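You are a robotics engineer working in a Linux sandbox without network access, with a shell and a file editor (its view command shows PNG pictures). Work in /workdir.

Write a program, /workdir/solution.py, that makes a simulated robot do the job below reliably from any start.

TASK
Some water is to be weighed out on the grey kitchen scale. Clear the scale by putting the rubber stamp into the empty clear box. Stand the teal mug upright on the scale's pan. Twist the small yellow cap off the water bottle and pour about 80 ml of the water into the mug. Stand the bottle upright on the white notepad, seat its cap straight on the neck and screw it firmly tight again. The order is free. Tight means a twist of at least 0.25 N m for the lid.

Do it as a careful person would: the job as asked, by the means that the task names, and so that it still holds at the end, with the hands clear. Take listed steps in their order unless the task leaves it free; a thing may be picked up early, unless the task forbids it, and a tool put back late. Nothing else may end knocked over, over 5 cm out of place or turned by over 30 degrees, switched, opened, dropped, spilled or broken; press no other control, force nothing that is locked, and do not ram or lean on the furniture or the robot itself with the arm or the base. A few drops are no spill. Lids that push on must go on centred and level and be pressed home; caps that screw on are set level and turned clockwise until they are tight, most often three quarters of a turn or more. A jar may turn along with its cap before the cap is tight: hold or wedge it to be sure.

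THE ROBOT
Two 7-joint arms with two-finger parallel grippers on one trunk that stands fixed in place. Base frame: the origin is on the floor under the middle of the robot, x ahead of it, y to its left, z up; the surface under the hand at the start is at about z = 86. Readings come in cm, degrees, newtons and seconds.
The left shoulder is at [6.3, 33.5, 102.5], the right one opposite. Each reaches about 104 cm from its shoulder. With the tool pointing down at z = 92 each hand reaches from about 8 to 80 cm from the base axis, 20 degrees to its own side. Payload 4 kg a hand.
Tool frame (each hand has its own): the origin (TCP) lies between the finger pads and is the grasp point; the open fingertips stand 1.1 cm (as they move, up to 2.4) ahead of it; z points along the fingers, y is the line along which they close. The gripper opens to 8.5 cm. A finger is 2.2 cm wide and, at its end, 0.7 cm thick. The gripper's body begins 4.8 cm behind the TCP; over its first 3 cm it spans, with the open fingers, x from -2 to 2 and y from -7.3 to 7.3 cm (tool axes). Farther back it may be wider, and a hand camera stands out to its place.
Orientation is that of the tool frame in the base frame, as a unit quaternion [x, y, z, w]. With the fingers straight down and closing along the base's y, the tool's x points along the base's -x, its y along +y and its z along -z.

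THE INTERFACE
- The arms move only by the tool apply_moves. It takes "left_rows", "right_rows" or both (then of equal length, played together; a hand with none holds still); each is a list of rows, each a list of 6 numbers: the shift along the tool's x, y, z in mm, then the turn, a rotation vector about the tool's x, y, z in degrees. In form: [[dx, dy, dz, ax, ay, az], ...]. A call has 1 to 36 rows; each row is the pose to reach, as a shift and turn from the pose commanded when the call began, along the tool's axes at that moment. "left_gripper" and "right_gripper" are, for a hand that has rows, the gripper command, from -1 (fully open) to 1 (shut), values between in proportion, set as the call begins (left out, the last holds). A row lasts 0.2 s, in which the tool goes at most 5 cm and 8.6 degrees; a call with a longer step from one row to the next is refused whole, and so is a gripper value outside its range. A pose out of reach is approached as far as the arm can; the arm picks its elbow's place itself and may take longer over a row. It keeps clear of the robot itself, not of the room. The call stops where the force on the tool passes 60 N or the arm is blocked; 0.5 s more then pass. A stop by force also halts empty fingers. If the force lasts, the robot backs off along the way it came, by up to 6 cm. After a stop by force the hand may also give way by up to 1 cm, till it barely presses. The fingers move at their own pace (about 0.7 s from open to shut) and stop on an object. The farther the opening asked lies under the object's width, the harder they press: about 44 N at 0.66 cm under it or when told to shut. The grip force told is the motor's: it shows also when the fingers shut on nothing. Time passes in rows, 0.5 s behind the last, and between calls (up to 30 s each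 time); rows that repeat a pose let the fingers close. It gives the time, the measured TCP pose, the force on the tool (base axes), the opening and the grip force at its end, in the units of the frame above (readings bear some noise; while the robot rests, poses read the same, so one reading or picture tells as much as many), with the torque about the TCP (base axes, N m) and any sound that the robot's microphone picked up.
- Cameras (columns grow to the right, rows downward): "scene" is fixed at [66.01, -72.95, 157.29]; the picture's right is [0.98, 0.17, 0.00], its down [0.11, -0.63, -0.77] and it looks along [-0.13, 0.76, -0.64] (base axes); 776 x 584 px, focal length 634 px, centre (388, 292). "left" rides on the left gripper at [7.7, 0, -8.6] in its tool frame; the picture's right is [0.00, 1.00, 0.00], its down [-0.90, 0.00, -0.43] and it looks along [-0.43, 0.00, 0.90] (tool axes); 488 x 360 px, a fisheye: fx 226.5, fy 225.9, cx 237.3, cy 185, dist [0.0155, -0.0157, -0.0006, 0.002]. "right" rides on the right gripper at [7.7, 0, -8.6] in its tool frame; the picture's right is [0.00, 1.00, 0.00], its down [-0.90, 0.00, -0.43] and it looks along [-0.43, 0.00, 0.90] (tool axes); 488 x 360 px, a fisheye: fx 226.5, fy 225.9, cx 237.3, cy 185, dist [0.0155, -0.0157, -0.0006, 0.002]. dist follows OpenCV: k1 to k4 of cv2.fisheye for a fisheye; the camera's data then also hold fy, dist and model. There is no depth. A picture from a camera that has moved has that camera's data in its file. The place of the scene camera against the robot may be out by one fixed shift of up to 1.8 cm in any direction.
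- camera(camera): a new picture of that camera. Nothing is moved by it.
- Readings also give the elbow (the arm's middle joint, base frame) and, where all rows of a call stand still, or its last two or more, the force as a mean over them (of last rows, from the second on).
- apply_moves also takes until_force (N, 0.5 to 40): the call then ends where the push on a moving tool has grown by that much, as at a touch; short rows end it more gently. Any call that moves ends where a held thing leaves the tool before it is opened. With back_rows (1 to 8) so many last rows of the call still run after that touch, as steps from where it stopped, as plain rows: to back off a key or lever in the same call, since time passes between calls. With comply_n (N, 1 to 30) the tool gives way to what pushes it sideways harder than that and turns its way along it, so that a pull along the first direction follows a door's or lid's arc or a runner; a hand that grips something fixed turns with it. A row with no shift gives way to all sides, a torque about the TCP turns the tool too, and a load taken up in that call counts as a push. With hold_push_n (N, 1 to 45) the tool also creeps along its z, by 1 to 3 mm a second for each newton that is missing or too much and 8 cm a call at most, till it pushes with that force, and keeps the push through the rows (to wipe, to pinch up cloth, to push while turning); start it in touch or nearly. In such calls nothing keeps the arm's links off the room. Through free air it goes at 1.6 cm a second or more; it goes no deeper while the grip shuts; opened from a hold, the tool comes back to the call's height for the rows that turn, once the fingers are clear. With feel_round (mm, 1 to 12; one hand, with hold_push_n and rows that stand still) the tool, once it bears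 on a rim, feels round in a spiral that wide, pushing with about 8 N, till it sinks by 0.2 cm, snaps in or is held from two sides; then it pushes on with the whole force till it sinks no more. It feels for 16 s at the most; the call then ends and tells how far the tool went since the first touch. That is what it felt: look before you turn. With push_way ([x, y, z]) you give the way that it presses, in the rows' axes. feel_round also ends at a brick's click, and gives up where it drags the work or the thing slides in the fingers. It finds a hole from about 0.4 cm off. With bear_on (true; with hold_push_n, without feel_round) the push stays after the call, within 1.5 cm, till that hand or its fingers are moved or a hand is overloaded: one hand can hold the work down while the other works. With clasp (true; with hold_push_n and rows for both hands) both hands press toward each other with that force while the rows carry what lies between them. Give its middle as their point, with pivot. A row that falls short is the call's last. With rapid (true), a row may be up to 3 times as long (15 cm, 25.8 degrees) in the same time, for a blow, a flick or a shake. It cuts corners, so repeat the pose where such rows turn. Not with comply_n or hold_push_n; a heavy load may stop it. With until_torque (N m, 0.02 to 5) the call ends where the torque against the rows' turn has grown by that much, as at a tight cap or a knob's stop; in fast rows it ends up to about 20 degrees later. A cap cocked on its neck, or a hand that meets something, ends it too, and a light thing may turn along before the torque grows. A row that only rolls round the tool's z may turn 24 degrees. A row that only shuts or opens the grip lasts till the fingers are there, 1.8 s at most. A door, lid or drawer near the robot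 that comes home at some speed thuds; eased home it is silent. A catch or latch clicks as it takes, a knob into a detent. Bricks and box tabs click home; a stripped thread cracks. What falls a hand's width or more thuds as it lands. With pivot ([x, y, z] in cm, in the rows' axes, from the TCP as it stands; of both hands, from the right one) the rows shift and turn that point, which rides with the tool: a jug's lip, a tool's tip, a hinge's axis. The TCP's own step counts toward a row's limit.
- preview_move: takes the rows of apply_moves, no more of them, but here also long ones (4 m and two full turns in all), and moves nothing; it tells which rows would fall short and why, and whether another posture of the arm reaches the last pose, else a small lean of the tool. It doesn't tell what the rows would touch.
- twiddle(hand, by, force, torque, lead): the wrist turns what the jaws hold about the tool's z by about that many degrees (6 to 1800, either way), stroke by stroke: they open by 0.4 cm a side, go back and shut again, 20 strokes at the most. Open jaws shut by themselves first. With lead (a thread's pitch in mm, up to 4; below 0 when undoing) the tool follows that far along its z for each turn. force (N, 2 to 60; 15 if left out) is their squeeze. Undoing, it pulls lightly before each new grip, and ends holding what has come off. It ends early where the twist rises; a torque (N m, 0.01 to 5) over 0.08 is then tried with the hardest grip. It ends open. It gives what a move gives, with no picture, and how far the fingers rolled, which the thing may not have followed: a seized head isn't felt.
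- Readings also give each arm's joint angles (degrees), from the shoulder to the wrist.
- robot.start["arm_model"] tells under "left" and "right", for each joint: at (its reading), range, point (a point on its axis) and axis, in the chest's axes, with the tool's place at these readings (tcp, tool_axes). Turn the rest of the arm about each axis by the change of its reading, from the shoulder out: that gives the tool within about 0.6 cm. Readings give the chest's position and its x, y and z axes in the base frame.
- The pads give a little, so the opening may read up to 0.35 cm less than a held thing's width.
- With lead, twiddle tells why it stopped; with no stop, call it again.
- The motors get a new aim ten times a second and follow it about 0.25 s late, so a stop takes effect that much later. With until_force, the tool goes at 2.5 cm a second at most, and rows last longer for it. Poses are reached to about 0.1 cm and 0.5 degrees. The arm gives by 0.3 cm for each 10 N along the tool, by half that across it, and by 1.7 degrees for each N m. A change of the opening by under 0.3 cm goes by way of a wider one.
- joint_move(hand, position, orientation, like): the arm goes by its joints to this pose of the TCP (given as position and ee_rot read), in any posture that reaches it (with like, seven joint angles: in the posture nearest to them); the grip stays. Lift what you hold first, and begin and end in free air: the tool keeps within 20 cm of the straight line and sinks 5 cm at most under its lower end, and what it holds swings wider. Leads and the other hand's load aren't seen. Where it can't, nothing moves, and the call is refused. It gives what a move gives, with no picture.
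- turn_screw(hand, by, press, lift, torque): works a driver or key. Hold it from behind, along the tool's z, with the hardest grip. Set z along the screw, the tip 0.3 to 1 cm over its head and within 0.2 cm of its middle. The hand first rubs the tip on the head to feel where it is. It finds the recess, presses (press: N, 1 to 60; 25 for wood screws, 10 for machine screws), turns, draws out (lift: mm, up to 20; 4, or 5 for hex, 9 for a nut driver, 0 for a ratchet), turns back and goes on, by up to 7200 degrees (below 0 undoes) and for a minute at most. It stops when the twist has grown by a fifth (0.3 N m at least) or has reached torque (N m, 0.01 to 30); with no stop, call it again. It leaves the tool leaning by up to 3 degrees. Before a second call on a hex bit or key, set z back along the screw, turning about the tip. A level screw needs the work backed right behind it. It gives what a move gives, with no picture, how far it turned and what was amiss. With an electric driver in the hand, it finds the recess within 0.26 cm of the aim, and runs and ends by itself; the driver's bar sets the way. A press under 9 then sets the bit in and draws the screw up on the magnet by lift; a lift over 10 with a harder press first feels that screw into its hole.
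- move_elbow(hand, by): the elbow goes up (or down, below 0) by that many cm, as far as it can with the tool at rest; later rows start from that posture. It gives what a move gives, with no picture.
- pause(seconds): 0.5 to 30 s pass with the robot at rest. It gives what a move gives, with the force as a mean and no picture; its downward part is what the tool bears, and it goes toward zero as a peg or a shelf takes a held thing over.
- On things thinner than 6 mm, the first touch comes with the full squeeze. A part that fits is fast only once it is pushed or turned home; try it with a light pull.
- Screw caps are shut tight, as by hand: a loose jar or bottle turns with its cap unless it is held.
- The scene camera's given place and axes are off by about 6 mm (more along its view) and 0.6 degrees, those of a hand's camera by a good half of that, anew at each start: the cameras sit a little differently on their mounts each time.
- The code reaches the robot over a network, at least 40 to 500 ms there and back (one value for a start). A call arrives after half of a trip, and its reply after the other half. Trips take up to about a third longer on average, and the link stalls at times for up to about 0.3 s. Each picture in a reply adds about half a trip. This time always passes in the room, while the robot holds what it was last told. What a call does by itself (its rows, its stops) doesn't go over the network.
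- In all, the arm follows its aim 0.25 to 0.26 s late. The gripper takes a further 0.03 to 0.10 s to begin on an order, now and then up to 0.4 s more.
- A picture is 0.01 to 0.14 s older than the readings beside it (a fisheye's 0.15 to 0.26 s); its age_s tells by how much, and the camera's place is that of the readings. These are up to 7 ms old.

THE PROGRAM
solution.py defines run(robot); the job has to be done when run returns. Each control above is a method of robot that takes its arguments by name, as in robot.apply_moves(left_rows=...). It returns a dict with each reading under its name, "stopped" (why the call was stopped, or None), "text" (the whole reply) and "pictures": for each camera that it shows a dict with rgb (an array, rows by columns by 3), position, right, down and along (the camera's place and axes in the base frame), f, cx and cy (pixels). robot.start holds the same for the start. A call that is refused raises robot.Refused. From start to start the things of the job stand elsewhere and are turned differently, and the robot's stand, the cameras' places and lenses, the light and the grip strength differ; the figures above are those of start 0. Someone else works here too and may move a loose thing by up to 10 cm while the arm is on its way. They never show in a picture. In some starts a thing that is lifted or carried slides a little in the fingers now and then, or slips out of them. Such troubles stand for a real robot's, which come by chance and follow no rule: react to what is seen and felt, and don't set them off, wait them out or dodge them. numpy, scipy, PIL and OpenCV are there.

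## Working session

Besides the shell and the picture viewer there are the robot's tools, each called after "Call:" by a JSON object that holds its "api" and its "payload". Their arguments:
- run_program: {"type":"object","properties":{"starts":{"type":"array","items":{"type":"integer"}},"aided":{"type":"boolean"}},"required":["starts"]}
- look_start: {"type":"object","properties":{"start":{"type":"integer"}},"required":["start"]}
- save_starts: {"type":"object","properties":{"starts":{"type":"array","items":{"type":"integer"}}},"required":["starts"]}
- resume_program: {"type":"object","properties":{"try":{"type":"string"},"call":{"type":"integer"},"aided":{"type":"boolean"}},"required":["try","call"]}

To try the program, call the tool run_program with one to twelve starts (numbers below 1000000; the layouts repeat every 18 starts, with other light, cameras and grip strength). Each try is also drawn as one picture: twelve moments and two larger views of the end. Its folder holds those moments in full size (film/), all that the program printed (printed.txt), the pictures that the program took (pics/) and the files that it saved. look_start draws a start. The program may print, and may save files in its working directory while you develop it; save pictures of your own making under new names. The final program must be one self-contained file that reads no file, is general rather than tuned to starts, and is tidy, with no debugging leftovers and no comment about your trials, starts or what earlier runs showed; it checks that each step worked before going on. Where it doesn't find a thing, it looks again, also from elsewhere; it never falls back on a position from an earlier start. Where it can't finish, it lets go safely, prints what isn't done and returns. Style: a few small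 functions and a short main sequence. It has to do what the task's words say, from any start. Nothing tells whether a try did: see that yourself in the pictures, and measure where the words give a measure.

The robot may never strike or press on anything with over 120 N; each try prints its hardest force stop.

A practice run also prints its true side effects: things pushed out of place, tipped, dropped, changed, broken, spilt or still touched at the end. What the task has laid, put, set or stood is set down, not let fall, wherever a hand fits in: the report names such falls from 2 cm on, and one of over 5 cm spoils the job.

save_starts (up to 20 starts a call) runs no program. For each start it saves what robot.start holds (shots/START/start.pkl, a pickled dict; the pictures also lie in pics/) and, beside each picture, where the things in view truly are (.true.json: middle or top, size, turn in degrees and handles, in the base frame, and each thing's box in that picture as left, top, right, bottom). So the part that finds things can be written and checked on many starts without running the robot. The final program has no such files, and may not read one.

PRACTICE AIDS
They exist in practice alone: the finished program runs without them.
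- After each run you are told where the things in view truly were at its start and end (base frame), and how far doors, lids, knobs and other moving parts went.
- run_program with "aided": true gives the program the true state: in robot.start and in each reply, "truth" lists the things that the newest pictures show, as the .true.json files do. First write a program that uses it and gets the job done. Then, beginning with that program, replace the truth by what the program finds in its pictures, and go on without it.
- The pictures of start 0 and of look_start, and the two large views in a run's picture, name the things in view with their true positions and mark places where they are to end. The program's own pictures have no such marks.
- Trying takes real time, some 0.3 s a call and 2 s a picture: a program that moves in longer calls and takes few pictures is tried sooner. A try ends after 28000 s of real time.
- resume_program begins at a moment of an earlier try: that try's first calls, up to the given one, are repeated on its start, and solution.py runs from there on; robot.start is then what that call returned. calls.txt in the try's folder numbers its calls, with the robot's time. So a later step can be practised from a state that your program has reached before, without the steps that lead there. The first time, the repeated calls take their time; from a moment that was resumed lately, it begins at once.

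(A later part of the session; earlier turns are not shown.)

```bash
cd /workdir; ls; ls dev runs; cat dev/base.py; cat dev/log.py
```

```text
dev
pics
runs
shots
solution.py
start0
dev:
base.py
data.py
e1.py
e2.py
e3.py
e4.py
e5.py
e6.py
ev.py
ik.py
kin.py
log.py
see.py
sheet.py
vis.py

runs:
002_start13
003_start13
004_start13
005_start18
005_start19
005_start21
005_start22
005_start24
005_start27
005_start28
005_start29
006_start27
007_start24
import numpy as np
import cv2
from scipy.spatial.transform import Rotation as Rot

UP = np.array([0.0, 0.0, 1.0])
SHOULDER = {"left": np.array([6.0, 33.0, 102.5]), "right": np.array([6.0, -33.0, 102.5])}
np.set_printoptions(precision=2, suppress=True)

def heading(deg):
    return np.array([np.cos(np.radians(deg)), np.sin(np.radians(deg)), 0.0])

def bearing(v):
    return np.degrees(np.arctan2(v[1], v[0]))

def wrap(a):
    return (a + 180) % 360 - 180

def at(p, z):
    return np.array([p[0], p[1], z], float)

def tool(yaw, lean=0.0):
    return Rot.from_euler("ZYX", [yaw, -lean, 180], degrees=True)

class Rig:
    def __init__(self, robot):
        self.robot, self.now = robot, robot.start
        self.T = {}
        self.note(robot.start)
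        self.aim = {h: self.pose(h) for h in SHOULDER}
    def note(self, r):
        tr = r.get("truth")
        if tr:
            for t in (tr["things"] if isinstance(tr, dict) else tr):
                self.T[t["name"]] = t
    def call(self, name, **kw):
        self.now = getattr(self.robot, name)(**kw)
        self.note(self.now)
        if self.now["stopped"]:
            print("  stopped:", self.now["stopped"])
        return self.now
    def look(self, cam):
        r = self.robot.camera(camera=cam)
        self.note(r)
        return r["pictures"][cam]
    def pose(self, hand):
        return np.array(self.now[hand + "_position"]), Rot.from_quat(self.now[hand + "_ee_rot"])
    def follow(self, hand, poses, grip=None, **kw):
        for i in range(0, len(poses), 36):
            p0, r0 = self.aim[hand]
            part = poses[i:i + 36]
            rows = [[*(10 * r0.inv().apply(p - p0)), *(r0.inv() * r).as_rotvec(degrees=True)] for p, r in part]
            kw[hand + "_rows"] = np.array(rows).tolist()
            if grip is not None:
                kw[hand + "_gripper"] = grip
            self.call("apply_moves", **kw)
            if self.now["stopped"] or np.linalg.norm(self.pose(hand)[0] - part[-1][0]) > 0.6:
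                self.aim[hand] = self.pose(hand)
                print("  resync", self.pose(hand)[0] - part[-1][0])
                break
            self.aim[hand] = part[-1]
        return self.now
    def sync(self, hand):
        self.aim[hand] = self.pose(hand)
    def move(self, hand, p=None, r=None, step=4.0, turn=8.0, **kw):
        p0, r0 = self.aim[hand]
        p = p0 if p is None else np.array(p, float)
        w = np.zeros(3) if r is None else (r0.inv() * r).as_rotvec(degrees=True)
        n = int(max(np.linalg.norm(p - p0) / step, np.linalg.norm(w) / turn)) + 1
        return self.follow(hand, [(p0 + (p - p0) * k / n, r0 * Rot.from_rotvec(w * k / n, degrees=True)) for k in range(1, n + 1)], **kw)
    def grip(self, hand, gap, **kw):
        return self.call("apply_moves", **{hand + "_rows": [[0] * 6], hand + "_gripper": 1 - 2 * gap / 8.5}, **kw)
    def tail(self):
        print('   >', ' | '.join(self.now['text'].split('chest axes')[1].split('\n')[1:]))
    def show(self, tag, hand):
        n = self.now
        print(tag, "t", n["t"], *[f"{k}={n[hand + '_' + k]}" for k in ("position", "force", "torque", "finger_gap", "grip_force", "joint angles")])

def lean_for(hand, p, reach=71.0):
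    yaw = bearing(p - SHOULDER[hand])
    for lean in range(0, 75, 3):
        if np.linalg.norm(p - 31 * tool(yaw, lean).apply(UP) - SHOULDER[hand]) < reach:
            break
    return lean
import time, json
MAIN = ["rubber stamp", "plastic box", "mug", "kitchen scale pan", "water bottle", "notepad", "lid"]

class Log(Rig):
    def __init__(self, robot):
        self.rec = []; self.n = 0; self.held = set()
        super().__init__(robot)
    def note(self, r):
        for t in r.get("truth") or []:
            o = self.T.get(t["name"]); k = "centre" if "centre" in t else "top"
            if o and t["name"] not in self.held and np.linalg.norm(np.subtract(o[k], t[k])) > 0.35:
                print("  MOVED", self.n, r.get("t"), t["name"], o[k], o.get("yaw"), "->", t[k], t.get("yaw"), "L", self.now["left_position"], "R", self.now["right_position"])
        super().note(r)
    def call(self, name, **kw):
        t0 = time.time(); self.n += 1
        r = super().call(name, **kw)
        self.rec.append(dict(n=self.n, name=name, real=time.time() - t0, **{k: v for k, v in r.items() if k not in ("pictures", "text")}))
        extra = [k for k in r if "sound" in k or "hear" in k]
        if extra: print("  SOUND", {k: r[k] for k in extra})
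        return r
    def see(self, cam, tag):
        t0 = time.time(); self.n += 1
        self.look(cam)
        self.rec.append(dict(n=self.n, name="camera", cam=cam, tag=tag, real=time.time() - t0, T=dict(self.T), now={k: v for k, v in self.now.items() if k.startswith(("left_", "right_"))}))
    def rel(self, hand, name):
        p, r = self.pose(hand); t = self.T[name]
        print("   rel", self.n, self.now["t"], name, r.inv().apply(np.array(t["centre"]) - p), "tilt", t["tilt"], "gap", self.now[hand + "_finger_gap"], self.now[hand + "_grip_force"])

def run(robot):
    g = Log(robot)
    try:
        job(g)
    finally:
        json.dump(g.rec, open("log.json", "w"), default=lambda a: a.tolist())
```

```bash
cd /workdir; cat dev/e4.py; cat dev/see.py; cat dev/ev.py; cat dev/data.py; cat dev/vis.py; cat dev/sheet.py; nproc
```

```text
import time, json
MAIN = ["rubber stamp", "plastic box", "mug", "kitchen scale pan", "water bottle", "notepad", "lid"]

class Log(Rig):
    def __init__(self, robot):
        self.rec = []; self.n = 0; self.held = set()
        super().__init__(robot)
    def note(self, r):
        for t in r.get("truth") or []:
            o = self.T.get(t["name"]); k = "centre" if "centre" in t else "top"
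            if o and t["name"] not in self.held and np.linalg.norm(np.subtract(o[k], t[k])) > 0.35:
                print("  MOVED", self.n, r.get("t"), t["name"], o[k], o.get("yaw"), "->", t[k], t.get("yaw"), "L", self.now["left_position"], "R", self.now["right_position"])
        super().note(r)
    def call(self, name, **kw):
        t0 = time.time(); self.n += 1
        r = super().call(name, **kw)
        self.rec.append(dict(n=self.n, name=name, real=time.time() - t0, **{k: v for k, v in r.items() if k not in ("pictures", "text")}))
        extra = [k for k in r if "sound" in k or "hear" in k]
        if extra: print("  SOUND", {k: r[k] for k in extra})
        return r
    def see(self, cam, tag):
        t0 = time.time(); self.n += 1
        self.look(cam)
        self.rec.append(dict(n=self.n, name="camera", cam=cam, tag=tag, real=time.time() - t0, T=dict(self.T), now={k: v for k, v in self.now.items() if k.startswith(("left_", "right_"))}))
    def rel(self, hand, name):
        p, r = self.pose(hand); t = self.T[name]
        print("   rel", self.n, self.now["t"], name, r.inv().apply(np.array(t["centre"]) - p), "tilt", t["tilt"], "gap", self.now[hand + "_finger_gap"], self.now[hand + "_grip_force"])

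def run(robot):
    g = Log(robot)
    try:
        job(g)
    finally:
        json.dump(g.rec, open("log.json", "w"), default=lambda a: a.tolist())

def job(g):
    T = g.T
    for hand, y in (("left", 22), ("right", -22)):
        g.call("joint_move", hand=hand, position=[52, y, 128], orientation=tool(0, 25).as_quat().tolist(), like=[15, 19, 0, 46, 6, 94, -14]); g.sync(hand); g.show("survey", hand)
    g.see("left", "survey"); g.see("right", "survey"); g.see("scene", "survey")
    g.move("right", [50, -55, 125], tool(0, 20))
    knob = lambda: np.array(T["rubber stamp"]["handles"][0])
    drop = lambda: at(T["plastic box"]["centre"], 92.5)
    lean = lean_for("left", drop() + 10 * UP)
    R = tool(bearing(knob() - SHOULDER["left"]), lean); z = R.apply(UP)
    g.move("left", knob() + 8 * UP - 6 * z, R); g.see("left", "stamp hover")
    g.move("left", knob() - 6 * z, R); g.see("left", "stamp near")
    g.move("left", knob(), R, step=2); g.see("left", "stamp at")
    g.held.add("rubber stamp")
    g.grip("left", 0); g.rel("left", "rubber stamp")
    g.move("left", g.aim["left"][0] + 8 * UP, step=2); g.rel("left", "rubber stamp"); g.see("left", "stamp up")
    az = bearing(drop() - SHOULDER["left"]); R = tool(az, lean)
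    g.move("left", drop() + 10 * UP - 13 * heading(az), R); g.see("left", "box near"); g.rel("left", "rubber stamp")
    g.move("left", drop() + 9 * UP, R); g.see("left", "box over"); g.rel("left", "rubber stamp"); g.show("box", "left")
    g.move("left", drop() + 2 * UP, R, step=2)
    g.move("left", drop() - 1 * UP, R, step=0.3, until_force=3); g.rel("left", "rubber stamp")
    g.grip("left", 5.5); g.move("left", drop() + 10 * UP - 4 * heading(az), R); g.see("left", "box done")
    g.held.clear()
    mug = lambda: at(T["mug"]["centre"], T["mug"]["foot_top_z"][1]) - 1.9 * heading(T["mug"]["yaw"])
    az = bearing(mug() - SHOULDER["left"])
    g.move("left", g.aim["left"][0] + 6 * UP - 12 * heading(az))
    p = mug() + 14 * UP - 5 * heading(az)
    g.move("left", p, tool(az, max(15, lean_for("left", p)))); g.see("left", "mug hover")
    side = 1 if wrap(T["mug"]["yaw"] - az) < 0 else -1
    lean = lean_for("left", mug() + 6 * UP)
    R = tool(az, lean); off = 3.6 * heading(az + 90 * side)
    g.move("left", mug() + off + 5 * UP, R, grip=0.1); g.see("left", "mug near")
    g.move("left", mug() + off + 5 * UP, R)
    g.move("left", mug() + off - 0.8 * UP, R, step=1.5); g.see("left", "mug at")
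    g.held.add("mug")
    g.grip("left", 0); g.show("mug", "left"); g.rel("left", "mug")
    g.move("left", g.aim["left"][0] + 4 * UP, R, step=1.5); g.see("left", "mug up"); g.rel("left", "mug")
    pan = lambda: np.array(T["kitchen scale pan"]["top"])
    g.move("left", pan() + off + 11 * UP, R, step=2.5); g.see("left", "mug over"); g.rel("left", "mug")
    g.move("left", pan() + off + 7.5 * UP, R, step=0.3, until_force=4); g.rel("left", "mug")
    g.grip("left", 3.5); g.move("left", pan() + off + 17 * UP, R)
    g.held.clear()
    g.move("left", pan() + [-8, 2, 24], tool(-25, 20)); g.see("left", "mug done")
    g.move("left", [45, 30, 120], tool(-30, 0))
    bottle = lambda: at(T["water bottle"]["centre"], 98.0)
    b = bottle()
    yaw = min(range(int(bearing(b - SHOULDER["right"])), 86), key=lambda y: abs(np.linalg.norm(b - 31 * tool(y, 82).apply(UP) - SHOULDER["right"]) - 55))
    R = tool(yaw, 82); back = -heading(yaw)
    g.call("joint_move", hand="right", position=(b + 14 * back + 20 * UP).tolist(), orientation=R.as_quat().tolist(), like=[-60, 60, -65, 100, -30, 60, 110]); g.sync("right")
    g.show("r above", "right"); g.see("right", "bottle above")
    g.move("right", bottle() + 14 * back, R); g.show("r pre", "right"); g.see("right", "bottle pre")
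    g.move("right", bottle() + 6 * back, R, step=2); g.see("right", "bottle near")
    g.move("right", bottle(), R, step=2); g.see("right", "bottle at")
    g.held |= {"water bottle", "lid"}
    g.grip("right", 0); g.rel("right", "water bottle")
    g.move("right", g.aim["right"][0] + 3.5 * UP, R, step=1.5); g.rel("right", "water bottle")
    spot = at(pan() - [21, 0, 0], 98.0)
    R = tool(100, 82)
    g.move("right", spot + 3.5 * UP, R, step=2.5); g.show("spot", "right"); g.rel("right", "water bottle")
    g.move("right", spot - 1 * UP, R, step=0.3, until_force=6); g.rel("right", "water bottle"); g.see("right", "bottle held")
    g.grip("right", 8); g.see("right", "bottle open"); g.grip("right", 0); g.rel("right", "water bottle")
    g.move("left", at(spot, 113), tool(-130), grip=-0.3); g.see("left", "cap a"); g.show("a", "left")
    g.move("left", None, tool(49), turn=22); g.see("left", "cap b"); g.show("b", "left")
    cap = np.array(T["lid"]["centre"])
    g.move("left", cap + 1.6 * UP, step=1); g.see("left", "cap at"); g.see("right", "cap at")
    g.call("twiddle", hand="left", by=-900, force=20, torque=1.5, lead=-3); g.tail(); g.sync("left"); g.show("off", "left"); g.rel("left", "lid")
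    g.see("right", "cap off")
    lp, lR = g.aim["left"]
    g.move("left", lp + 4 * UP, step=1); g.rel("left", "lid"); g.see("left", "cap up"); g.see("right", "cap up")
    j7 = g.now["left_joint angles"][6]
    g.follow("left", [(lp + 4 * UP, lR * Rot.from_euler("z", -j7 * k / 9, degrees=True)) for k in range(1, 10)])
    disp = pan() + [-10.4, 1, 0]
    g.move("left", at(disp + [-3, 20, 0], 112), tool(-70, 20)); g.rel("left", "lid")
    for d, y, l in (([-3, 18, 12], -80, 40), ([4, 16, 8], -100, 45), ([-8, 14, 10], -55, 35)):
        g.move("left", disp + d, tool(y, l)); g.see("left", "display"); g.show("disp", "left"); g.rel("left", "lid")
    p, R = g.aim["right"]
    lip = R.inv().apply(at(T["water bottle"]["centre"], T["water bottle"]["foot_top_z"][1]) - p)
    m = mug(); d = heading(10)
    def pose(th):
        r = Rot.from_rotvec(th * heading(100), degrees=True) * R
        s, c = np.sin(np.radians(th)), np.cos(np.radians(th))
        return at(m - max(1.3, 22 - 21.3 * s) * d, max(m[2] + 3.6, 90 + 21.3 * c + 3.2 * s)) - r.apply(lip), r
    g.move("right", p + 4 * UP, step=1)
    g.move("right", *pose(0), step=1.5)
    g.follow("right", [pose(t) for t in np.arange(3, 67, 3)]); g.rel("right", "water bottle"); g.show("tilt", "right")
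    g.see("right", "tilt"); g.see("left", "tilt")
    g.follow("right", [pose(t) for t in np.arange(64, -1, -4)]); g.rel("right", "water bottle")
    g.move("right", p + 4 * UP, step=1.5)
    g.move("right", p - 1 * UP, R, step=0.3, until_force=6); g.rel("right", "water bottle"); g.see("right", "back")
    g.move("left", at(disp + [-8, 16, 0], 114), tool(-45)); g.rel("left", "lid")
    g.move("left", lp + 4 * UP); g.see("left", "recap high"); g.rel("left", "lid")
    off = at(np.subtract(T["water bottle"]["centre"], T["lid"]["centre"]), T["water bottle"]["foot_top_z"][1] + 0.4 - T["lid"]["foot_top_z"][0])
    g.move("left", g.aim["left"][0] + off + [0.2, 0, 0], step=1); g.see("right", "recap"); g.see("left", "recap")
    g.call("apply_moves", left_rows=[[0] * 6] * 3, hold_push_n=8, feel_round=5); g.tail(); g.show("felt", "left"); print(T["lid"]); g.see("right", "seated")
    g.call("twiddle", hand="left", by=900, force=30, torque=0.6, lead=3); g.tail(); g.sync("left"); print(T["lid"]); g.see("right", "tight")
    g.move("left", g.aim["left"][0] + 6 * UP, grip=-1)
    g.move("left", [45, 30, 120])
    pad = lambda: at(T["notepad"]["centre"], 98.8)
    g.move("right", g.aim["right"][0] + 3.5 * UP, step=1.5)
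    b = pad()
    yaw = min(range(int(bearing(b - SHOULDER["right"])), 96), key=lambda y: abs(np.linalg.norm(b - 31 * tool(y, 82).apply(UP) - SHOULDER["right"]) - 55))
    g.move("right", pad() + 2.7 * UP, tool(yaw, 82), step=2.5); g.see("right", "pad over"); g.see("left", "pad over"); g.rel("right", "water bottle")
    g.move("right", pad() - 1.5 * UP, step=0.3, until_force=6); g.show("pad", "right")
    g.grip("right", 8.5)
    g.move("right", g.aim["right"][0] - 9 * heading(yaw), step=2); g.see("right", "end")
from base import *
from scipy.optimize import least_squares
TABLE = 86.0
PAN = TABLE + 1.8

def project(pic, points):
    d = np.asarray(points, float) - pic["position"]
    x, y, z = d @ pic["right"], d @ pic["down"], d @ pic["along"]
    if pic.get("model") == "fisheye":
        r = np.hypot(x, y) + 1e-9
        a = np.arctan2(r, z)
        k = a * np.polyval([*pic["dist"][::-1], 1], a * a) / r
    else:
        k = 1 / np.maximum(z, 1e-3)
    return np.stack([pic["cx"] + pic["f"] * k * x, pic["cy"] + pic.get("fy", pic["f"]) * k * y], -1)

def sample(pic, image, points):
    return cv2.remap(image, project(pic, points).astype(np.float32), None, cv2.INTER_LINEAR)

def ramp(x, lo, hi):
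    return np.clip((x - lo) / (hi - lo), 0, 1)

def cues(pic):
    rgb = cv2.GaussianBlur(pic["rgb"].astype(np.float32) / 255, (0, 0), 0.6)
    hue, sat, val = cv2.split(cv2.cvtColor(rgb, cv2.COLOR_RGB2HSV))
    r, g, b = cv2.split(np.log(rgb + 0.02))
    wood = (abs(hue - 29) < 14) & (abs(sat - 0.47) < 0.2) & (val > 0.25)
    warmth, light = (np.median((r - b)[wood]), np.median(g[wood])) if wood.any() else (0.6, -0.7)
    lit = ramp(g - light, -0.8, -0.5)
    blue = np.maximum(b, light - 0.7)
    return dict(
        pale=ramp((r - b) / warmth, 0.7, 0.3) * lit * ramp(sat, 0.5, 0.35),
        wood=ramp((r - b) / warmth, 0.2, 0.5) * ramp(val, 0.1, 0.2),
        white=ramp(np.minimum(r, b) - light, 0.3, 0.5),
        ridge=np.tanh((blue - cv2.GaussianBlur(blue, (0, 0), 4)) / 0.06),
        teal=ramp(abs(hue - 180), 28, 18) * ramp(sat, 0.25, 0.45) * ramp(val, 0.06, 0.12),
        yellow=ramp(abs(hue - 43), 9, 6.5) * ramp(sat, 0.56, 0.66) * ramp(val, 0.15, 0.25))

def oblong(length, width, corner):
    def distance(u, v):
        a, b = abs(u) - length / 2 + corner, abs(v) - width / 2 + corner
        return np.hypot(np.maximum(a, 0), np.maximum(b, 0)) + np.minimum(np.maximum(a, b), 0) - corner
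    return distance

def disc(radius):
    return lambda u, v: np.hypot(u, v) - radius

SCALE, PAD, BOX, STAMP = oblong(22, 17, 1.8), oblong(21, 14.8, 0), oblong(17.4, 13.2, 1.2), oblong(6.2, 3.2, 0.2)
# name: grid, turns, [(cue, height, outline, from, to, weight)]
LOOKS = {
    "scale": (0.35, 14, 4, [("pale", 1.8, SCALE, -2, 0, .4), ("wood", 1.8, SCALE, 0.3, 1.8, .3), ("white", 1.8, SCALE, -9, 0, -.5),
                          ("ridge", 1.8, SCALE, -.7, 0, .2), ("ridge", 1.8, SCALE, 0, .7, -.2)]),
    "notepad": (0.4, 14, 4, [("white", .8, PAD, -9, 0, .7), ("white", .8, PAD, 0.2, 1.7, -.7),
                           ("ridge", .8, PAD, -.7, 0, .2), ("ridge", .8, PAD, 0, .7, -.2)]),
    "box": (0.3, 13, 3, [("pale", 6.6, BOX, -9, 0, .3), ("ridge", 6.6, BOX, -.7, 0, .4), ("ridge", 6.6, BOX, 0.2, .9, -.25),
                       ("ridge", 6.6, BOX, -1.7, -1, -.2)]),
    "mug": (0.15, 5, 180, [("teal", 9.5, disc(3.9), -.1, .2, .5), ("teal", 9.5, disc(3.9), -4, -.4, -.5), ("wood", 9.5, disc(3.9), -1.5, -.3, -.5),
                         ("ridge", 9.5, disc(3.9), -.5, -.2, .5), ("ridge", 9.5, disc(3.9), .1, .4, -.3)]),
    "stamp": (0.2, 5, 8, [("wood", 3.8, STAMP, -2, 0, .6), ("pale", 3.8, STAMP, .2, 1.2, .7), ("wood", 8.1, disc(1.5), -2, 0, .3)]),
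    "cap": (0.2, 4, 180, [("yellow", 20.9, disc(1.5), -2, 0, 1), ("yellow", 20.9, disc(1.5), .8, 1.8, -1)]),
}

def match(pic, name, near=(66, 0), span=(42, 58)):
    cell, size, turn, layers = LOOKS[name]
    def grid(reach):
        return np.meshgrid(*[cell * np.arange(-int(r / cell), int(r / cell) + 1) for r in reach], indexing="ij")
    x, y = grid(np.add(span, (size, size)))
    u, v = grid((size, size))
    views = [sample(pic, pic[cue], np.dstack([x + near[0], y + near[1], 0 * x + TABLE + z])) for cue, z, *_ in layers]
    best = (-9, None, 0)
    for yaw in range(-90, 90, turn):
        c, s, _ = heading(yaw)
        score = 0
        for view, (_, _, outline, lo, hi, weight) in zip(views, layers):
            d = outline(c * u + s * v, c * v - s * u)
            band = (ramp(d - lo, -cell / 2, cell / 2) * ramp(hi - d, -cell / 2, cell / 2)).astype(np.float32)
            score = score + weight * cv2.matchTemplate(view, band / band.sum(), cv2.TM_CCORR)
        if score.max() > best[0]:
            offset = np.unravel_index(score.argmax(), score.shape) - np.array(score.shape) // 2
            best = (score.max(), at(near, TABLE) + cell * at(offset, 0), yaw)
            match.map = score
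    return best
import sys,time
from data import *
from see import *
import see
def true(T,n):
    if n=='mug': return np.array(T['mug']['centre'])-1.9*heading(T['mug']['yaw'])
    if n=='scale': return np.array(T['kitchen scale pan']['top'])-[1.8,0,0]
    return np.array(T[{'notepad':'notepad','box':'plastic box','stamp':'rubber stamp','cap':'water bottle'}[n]]['centre'])
def ev(I,n,span=None,tol=1.5,around=None):
    good=[];bad=[];t0=time.time()
    for p,T,r in I:
        if 'pale' not in p: p=dict(p,**cues(p))
        t=true(T,n)
        s,c,yaw=match(p,n) if span is None else match(p,n,true(T,around or n)+[1,-1,0],span)
        e=np.linalg.norm((c-t)[:2])
        (good if e<tol else bad).append((s,e,short(p),c))
    g=np.array([a[:2] for a in good])
    print(n,len(good),'/',len(I),'score',np.sort(g[:,0])[:4],np.median(g[:,0]).round(2),'err',np.median(g[:,1]).round(2),g[:,1].max().round(2),'t',round((time.time()-t0)/len(I),2))
    for s,e,f,c in bad[:8]: print('     BAD',f,round(float(s),2),round(e,1),c[:2])
if __name__=='__main__':
    S=starts()+items(['survey'],cam=['scene']); L=items(['survey'],cam=['left']); R=items(['survey'],cam=['right'])
    for n in sys.argv[1:]:
        for nm,I,tol in (('scene',S,4.5),('L',L,2),('R',R,2)):
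            print(nm,end=' ')
            ev(I,n,10 if n=='stamp' else None,tol,'scale')
from vis import *
def run_items(d):
    L=[r for r in json.load(open(d+'/log.json')) if r['name']=='camera']
    fs=[f for f in sorted(glob.glob(d+'/pics/*.png'),key=lambda f:int(os.path.basename(f).split('_')[0])) if not os.path.basename(f).startswith('000')]
    assert len(L)==len(fs),(d,len(L),len(fs))
    for r,f in zip(L,fs): r['file']=f
    return L
def items(tags,runs='005*',cam=None):
    out=[]
    for d in sorted(glob.glob('/workdir/runs/'+runs)):
        for r in run_items(d):
            if d.endswith('005_start27') and r['n']>52: continue
            if r['tag'] in tags and (cam is None or r['cam'] in cam):
                out.append((load(r['file']),r['T'],r))
    return out
def starts(cam='scene',ss=None):
    out=[]
    for s in ss or sorted(int(x) for x in os.listdir('/workdir/shots')):
        T={}
        for c in ['left','right','scene']:
            for t in json.load(open(f'/workdir/shots/{s}/pics/000_{c}.true.json'))['things']: T[t['name']]=t
        p=pickle.load(open(f'/workdir/shots/{s}/start.pkl','rb'))['pictures'][cam]; p['file']=f'shot{s}'
        out.append((p,T,{'tag':'start','cam':cam}))
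    return out
def short(p): return p['file'].replace('/workdir/runs/','').replace('/pics/',':').replace('.png','').replace('start','s')
import json,glob,os,cv2,numpy as np,pickle
def load(f):
    p=json.load(open(f[:-4]+'.json'))
    for k in ('position','right','down','along','dist'):
        if k in p: p[k]=np.array(p[k])
    p['rgb']=cv2.imread(f)[:,:,::-1].copy(); p['file']=f
    return p
def pics(run,cam=''):
    d=glob.glob(f'/workdir/runs/{run}*')[0]
    return sorted(glob.glob(d+f'/pics/*{cam}.png'),key=lambda f:int(os.path.basename(f).split('_')[0]))
def project(pic,P):
    d=np.asarray(P,float)-pic['position']
    x,y,z=d@pic['right'],d@pic['down'],d@pic['along']
    if 'dist' in pic:
        r=np.hypot(x,y)+1e-9; a=np.arctan2(r,z)
        k=a*np.polyval([*pic['dist'][::-1],1],a*a)/r
    else: k=1/np.maximum(z,1e-6)
    return np.stack([pic['cx']+pic['f']*k*x,pic['cy']+pic.get('fy',pic['f'])*k*y],-1)
def patch(pic,c,u,v,w,h,res):
    a=(np.arange(int(w/res))+.5)*res-w/2; b=(np.arange(int(h/res))+.5)*res-h/2
    P=np.array(c)+a[None,:,None]*np.array(u)+b[:,None,None]*np.array(v)
    return cv2.remap(pic['rgb'],project(pic,P).astype(np.float32),None,cv2.INTER_CUBIC)
import sys,glob,cv2,numpy as np,os
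def sheet(ims,out,cols=4,size=(488,360)):
    ims=[cv2.resize(i,size,interpolation=cv2.INTER_AREA) if size else i for i in ims]
    while len(ims)%cols: ims.append(np.zeros_like(ims[0]))
    cv2.imwrite(out,np.vstack([np.hstack(ims[i:i+cols]) for i in range(0,len(ims),cols)]))
if __name__=='__main__':
    d=sys.argv[1]; a,b=int(sys.argv[2]),int(sys.argv[3]); cam=sys.argv[4] if len(sys.argv)>4 else ''
    st=int(sys.argv[5]) if len(sys.argv)>5 else 1
    fs=[f for f in sorted(glob.glob(glob.glob(f'/workdir/runs/{d}*')[0]+f'/pics/*{cam}.png'),key=lambda f:int(os.path.basename(f).split('_')[0])) if a<=int(os.path.basename(f).split('_')[0])<=b][::st]
    ims=[]
    for f in fs:
        im=cv2.resize(cv2.imread(f),(488,360)); cv2.putText(im,os.path.basename(f)[:-4],(3,15),0,.5,(0,255,255),1); ims.append(im)
    sheet(ims,'/workdir/pics/s.png'); print(len(ims))
2
```

```bash
cd /workdir; python3 dev/sheet.py 005_start18 1 45 t; cp pics/s.png pics/s1.png; python3 dev/sheet.py 005_start18 46 200 t; ls runs/005_start18; ls runs/005_start18/pics | grep png | tr '\n' ' '
```

```text
13
29
calls.txt
film
film.png
log.json
pics
printed.txt
solution.py
000_left.png 000_right.png 000_scene.png 005_left.png 006_right.png 007_scene.png 010_left.png 013_left.png 015_left.png 019_left.png 021_left.png 024_left.png 030_left.png 034_left.png 036_left.png 039_left.png 043_left.png 046_left.png 052_left.png 056_right.png 058_right.png 060_right.png 063_right.png 069_right.png 072_right.png 076_left.png 078_left.png 081_left.png 082_right.png 085_right.png 087_left.png 088_right.png 093_left.png 095_left.png 097_left.png 102_right.png 103_left.png 108_right.png 112_left.png 114_right.png 115_left.png 118_right.png 121_right.png 126_right.png 127_left.png 132_right.png 
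```

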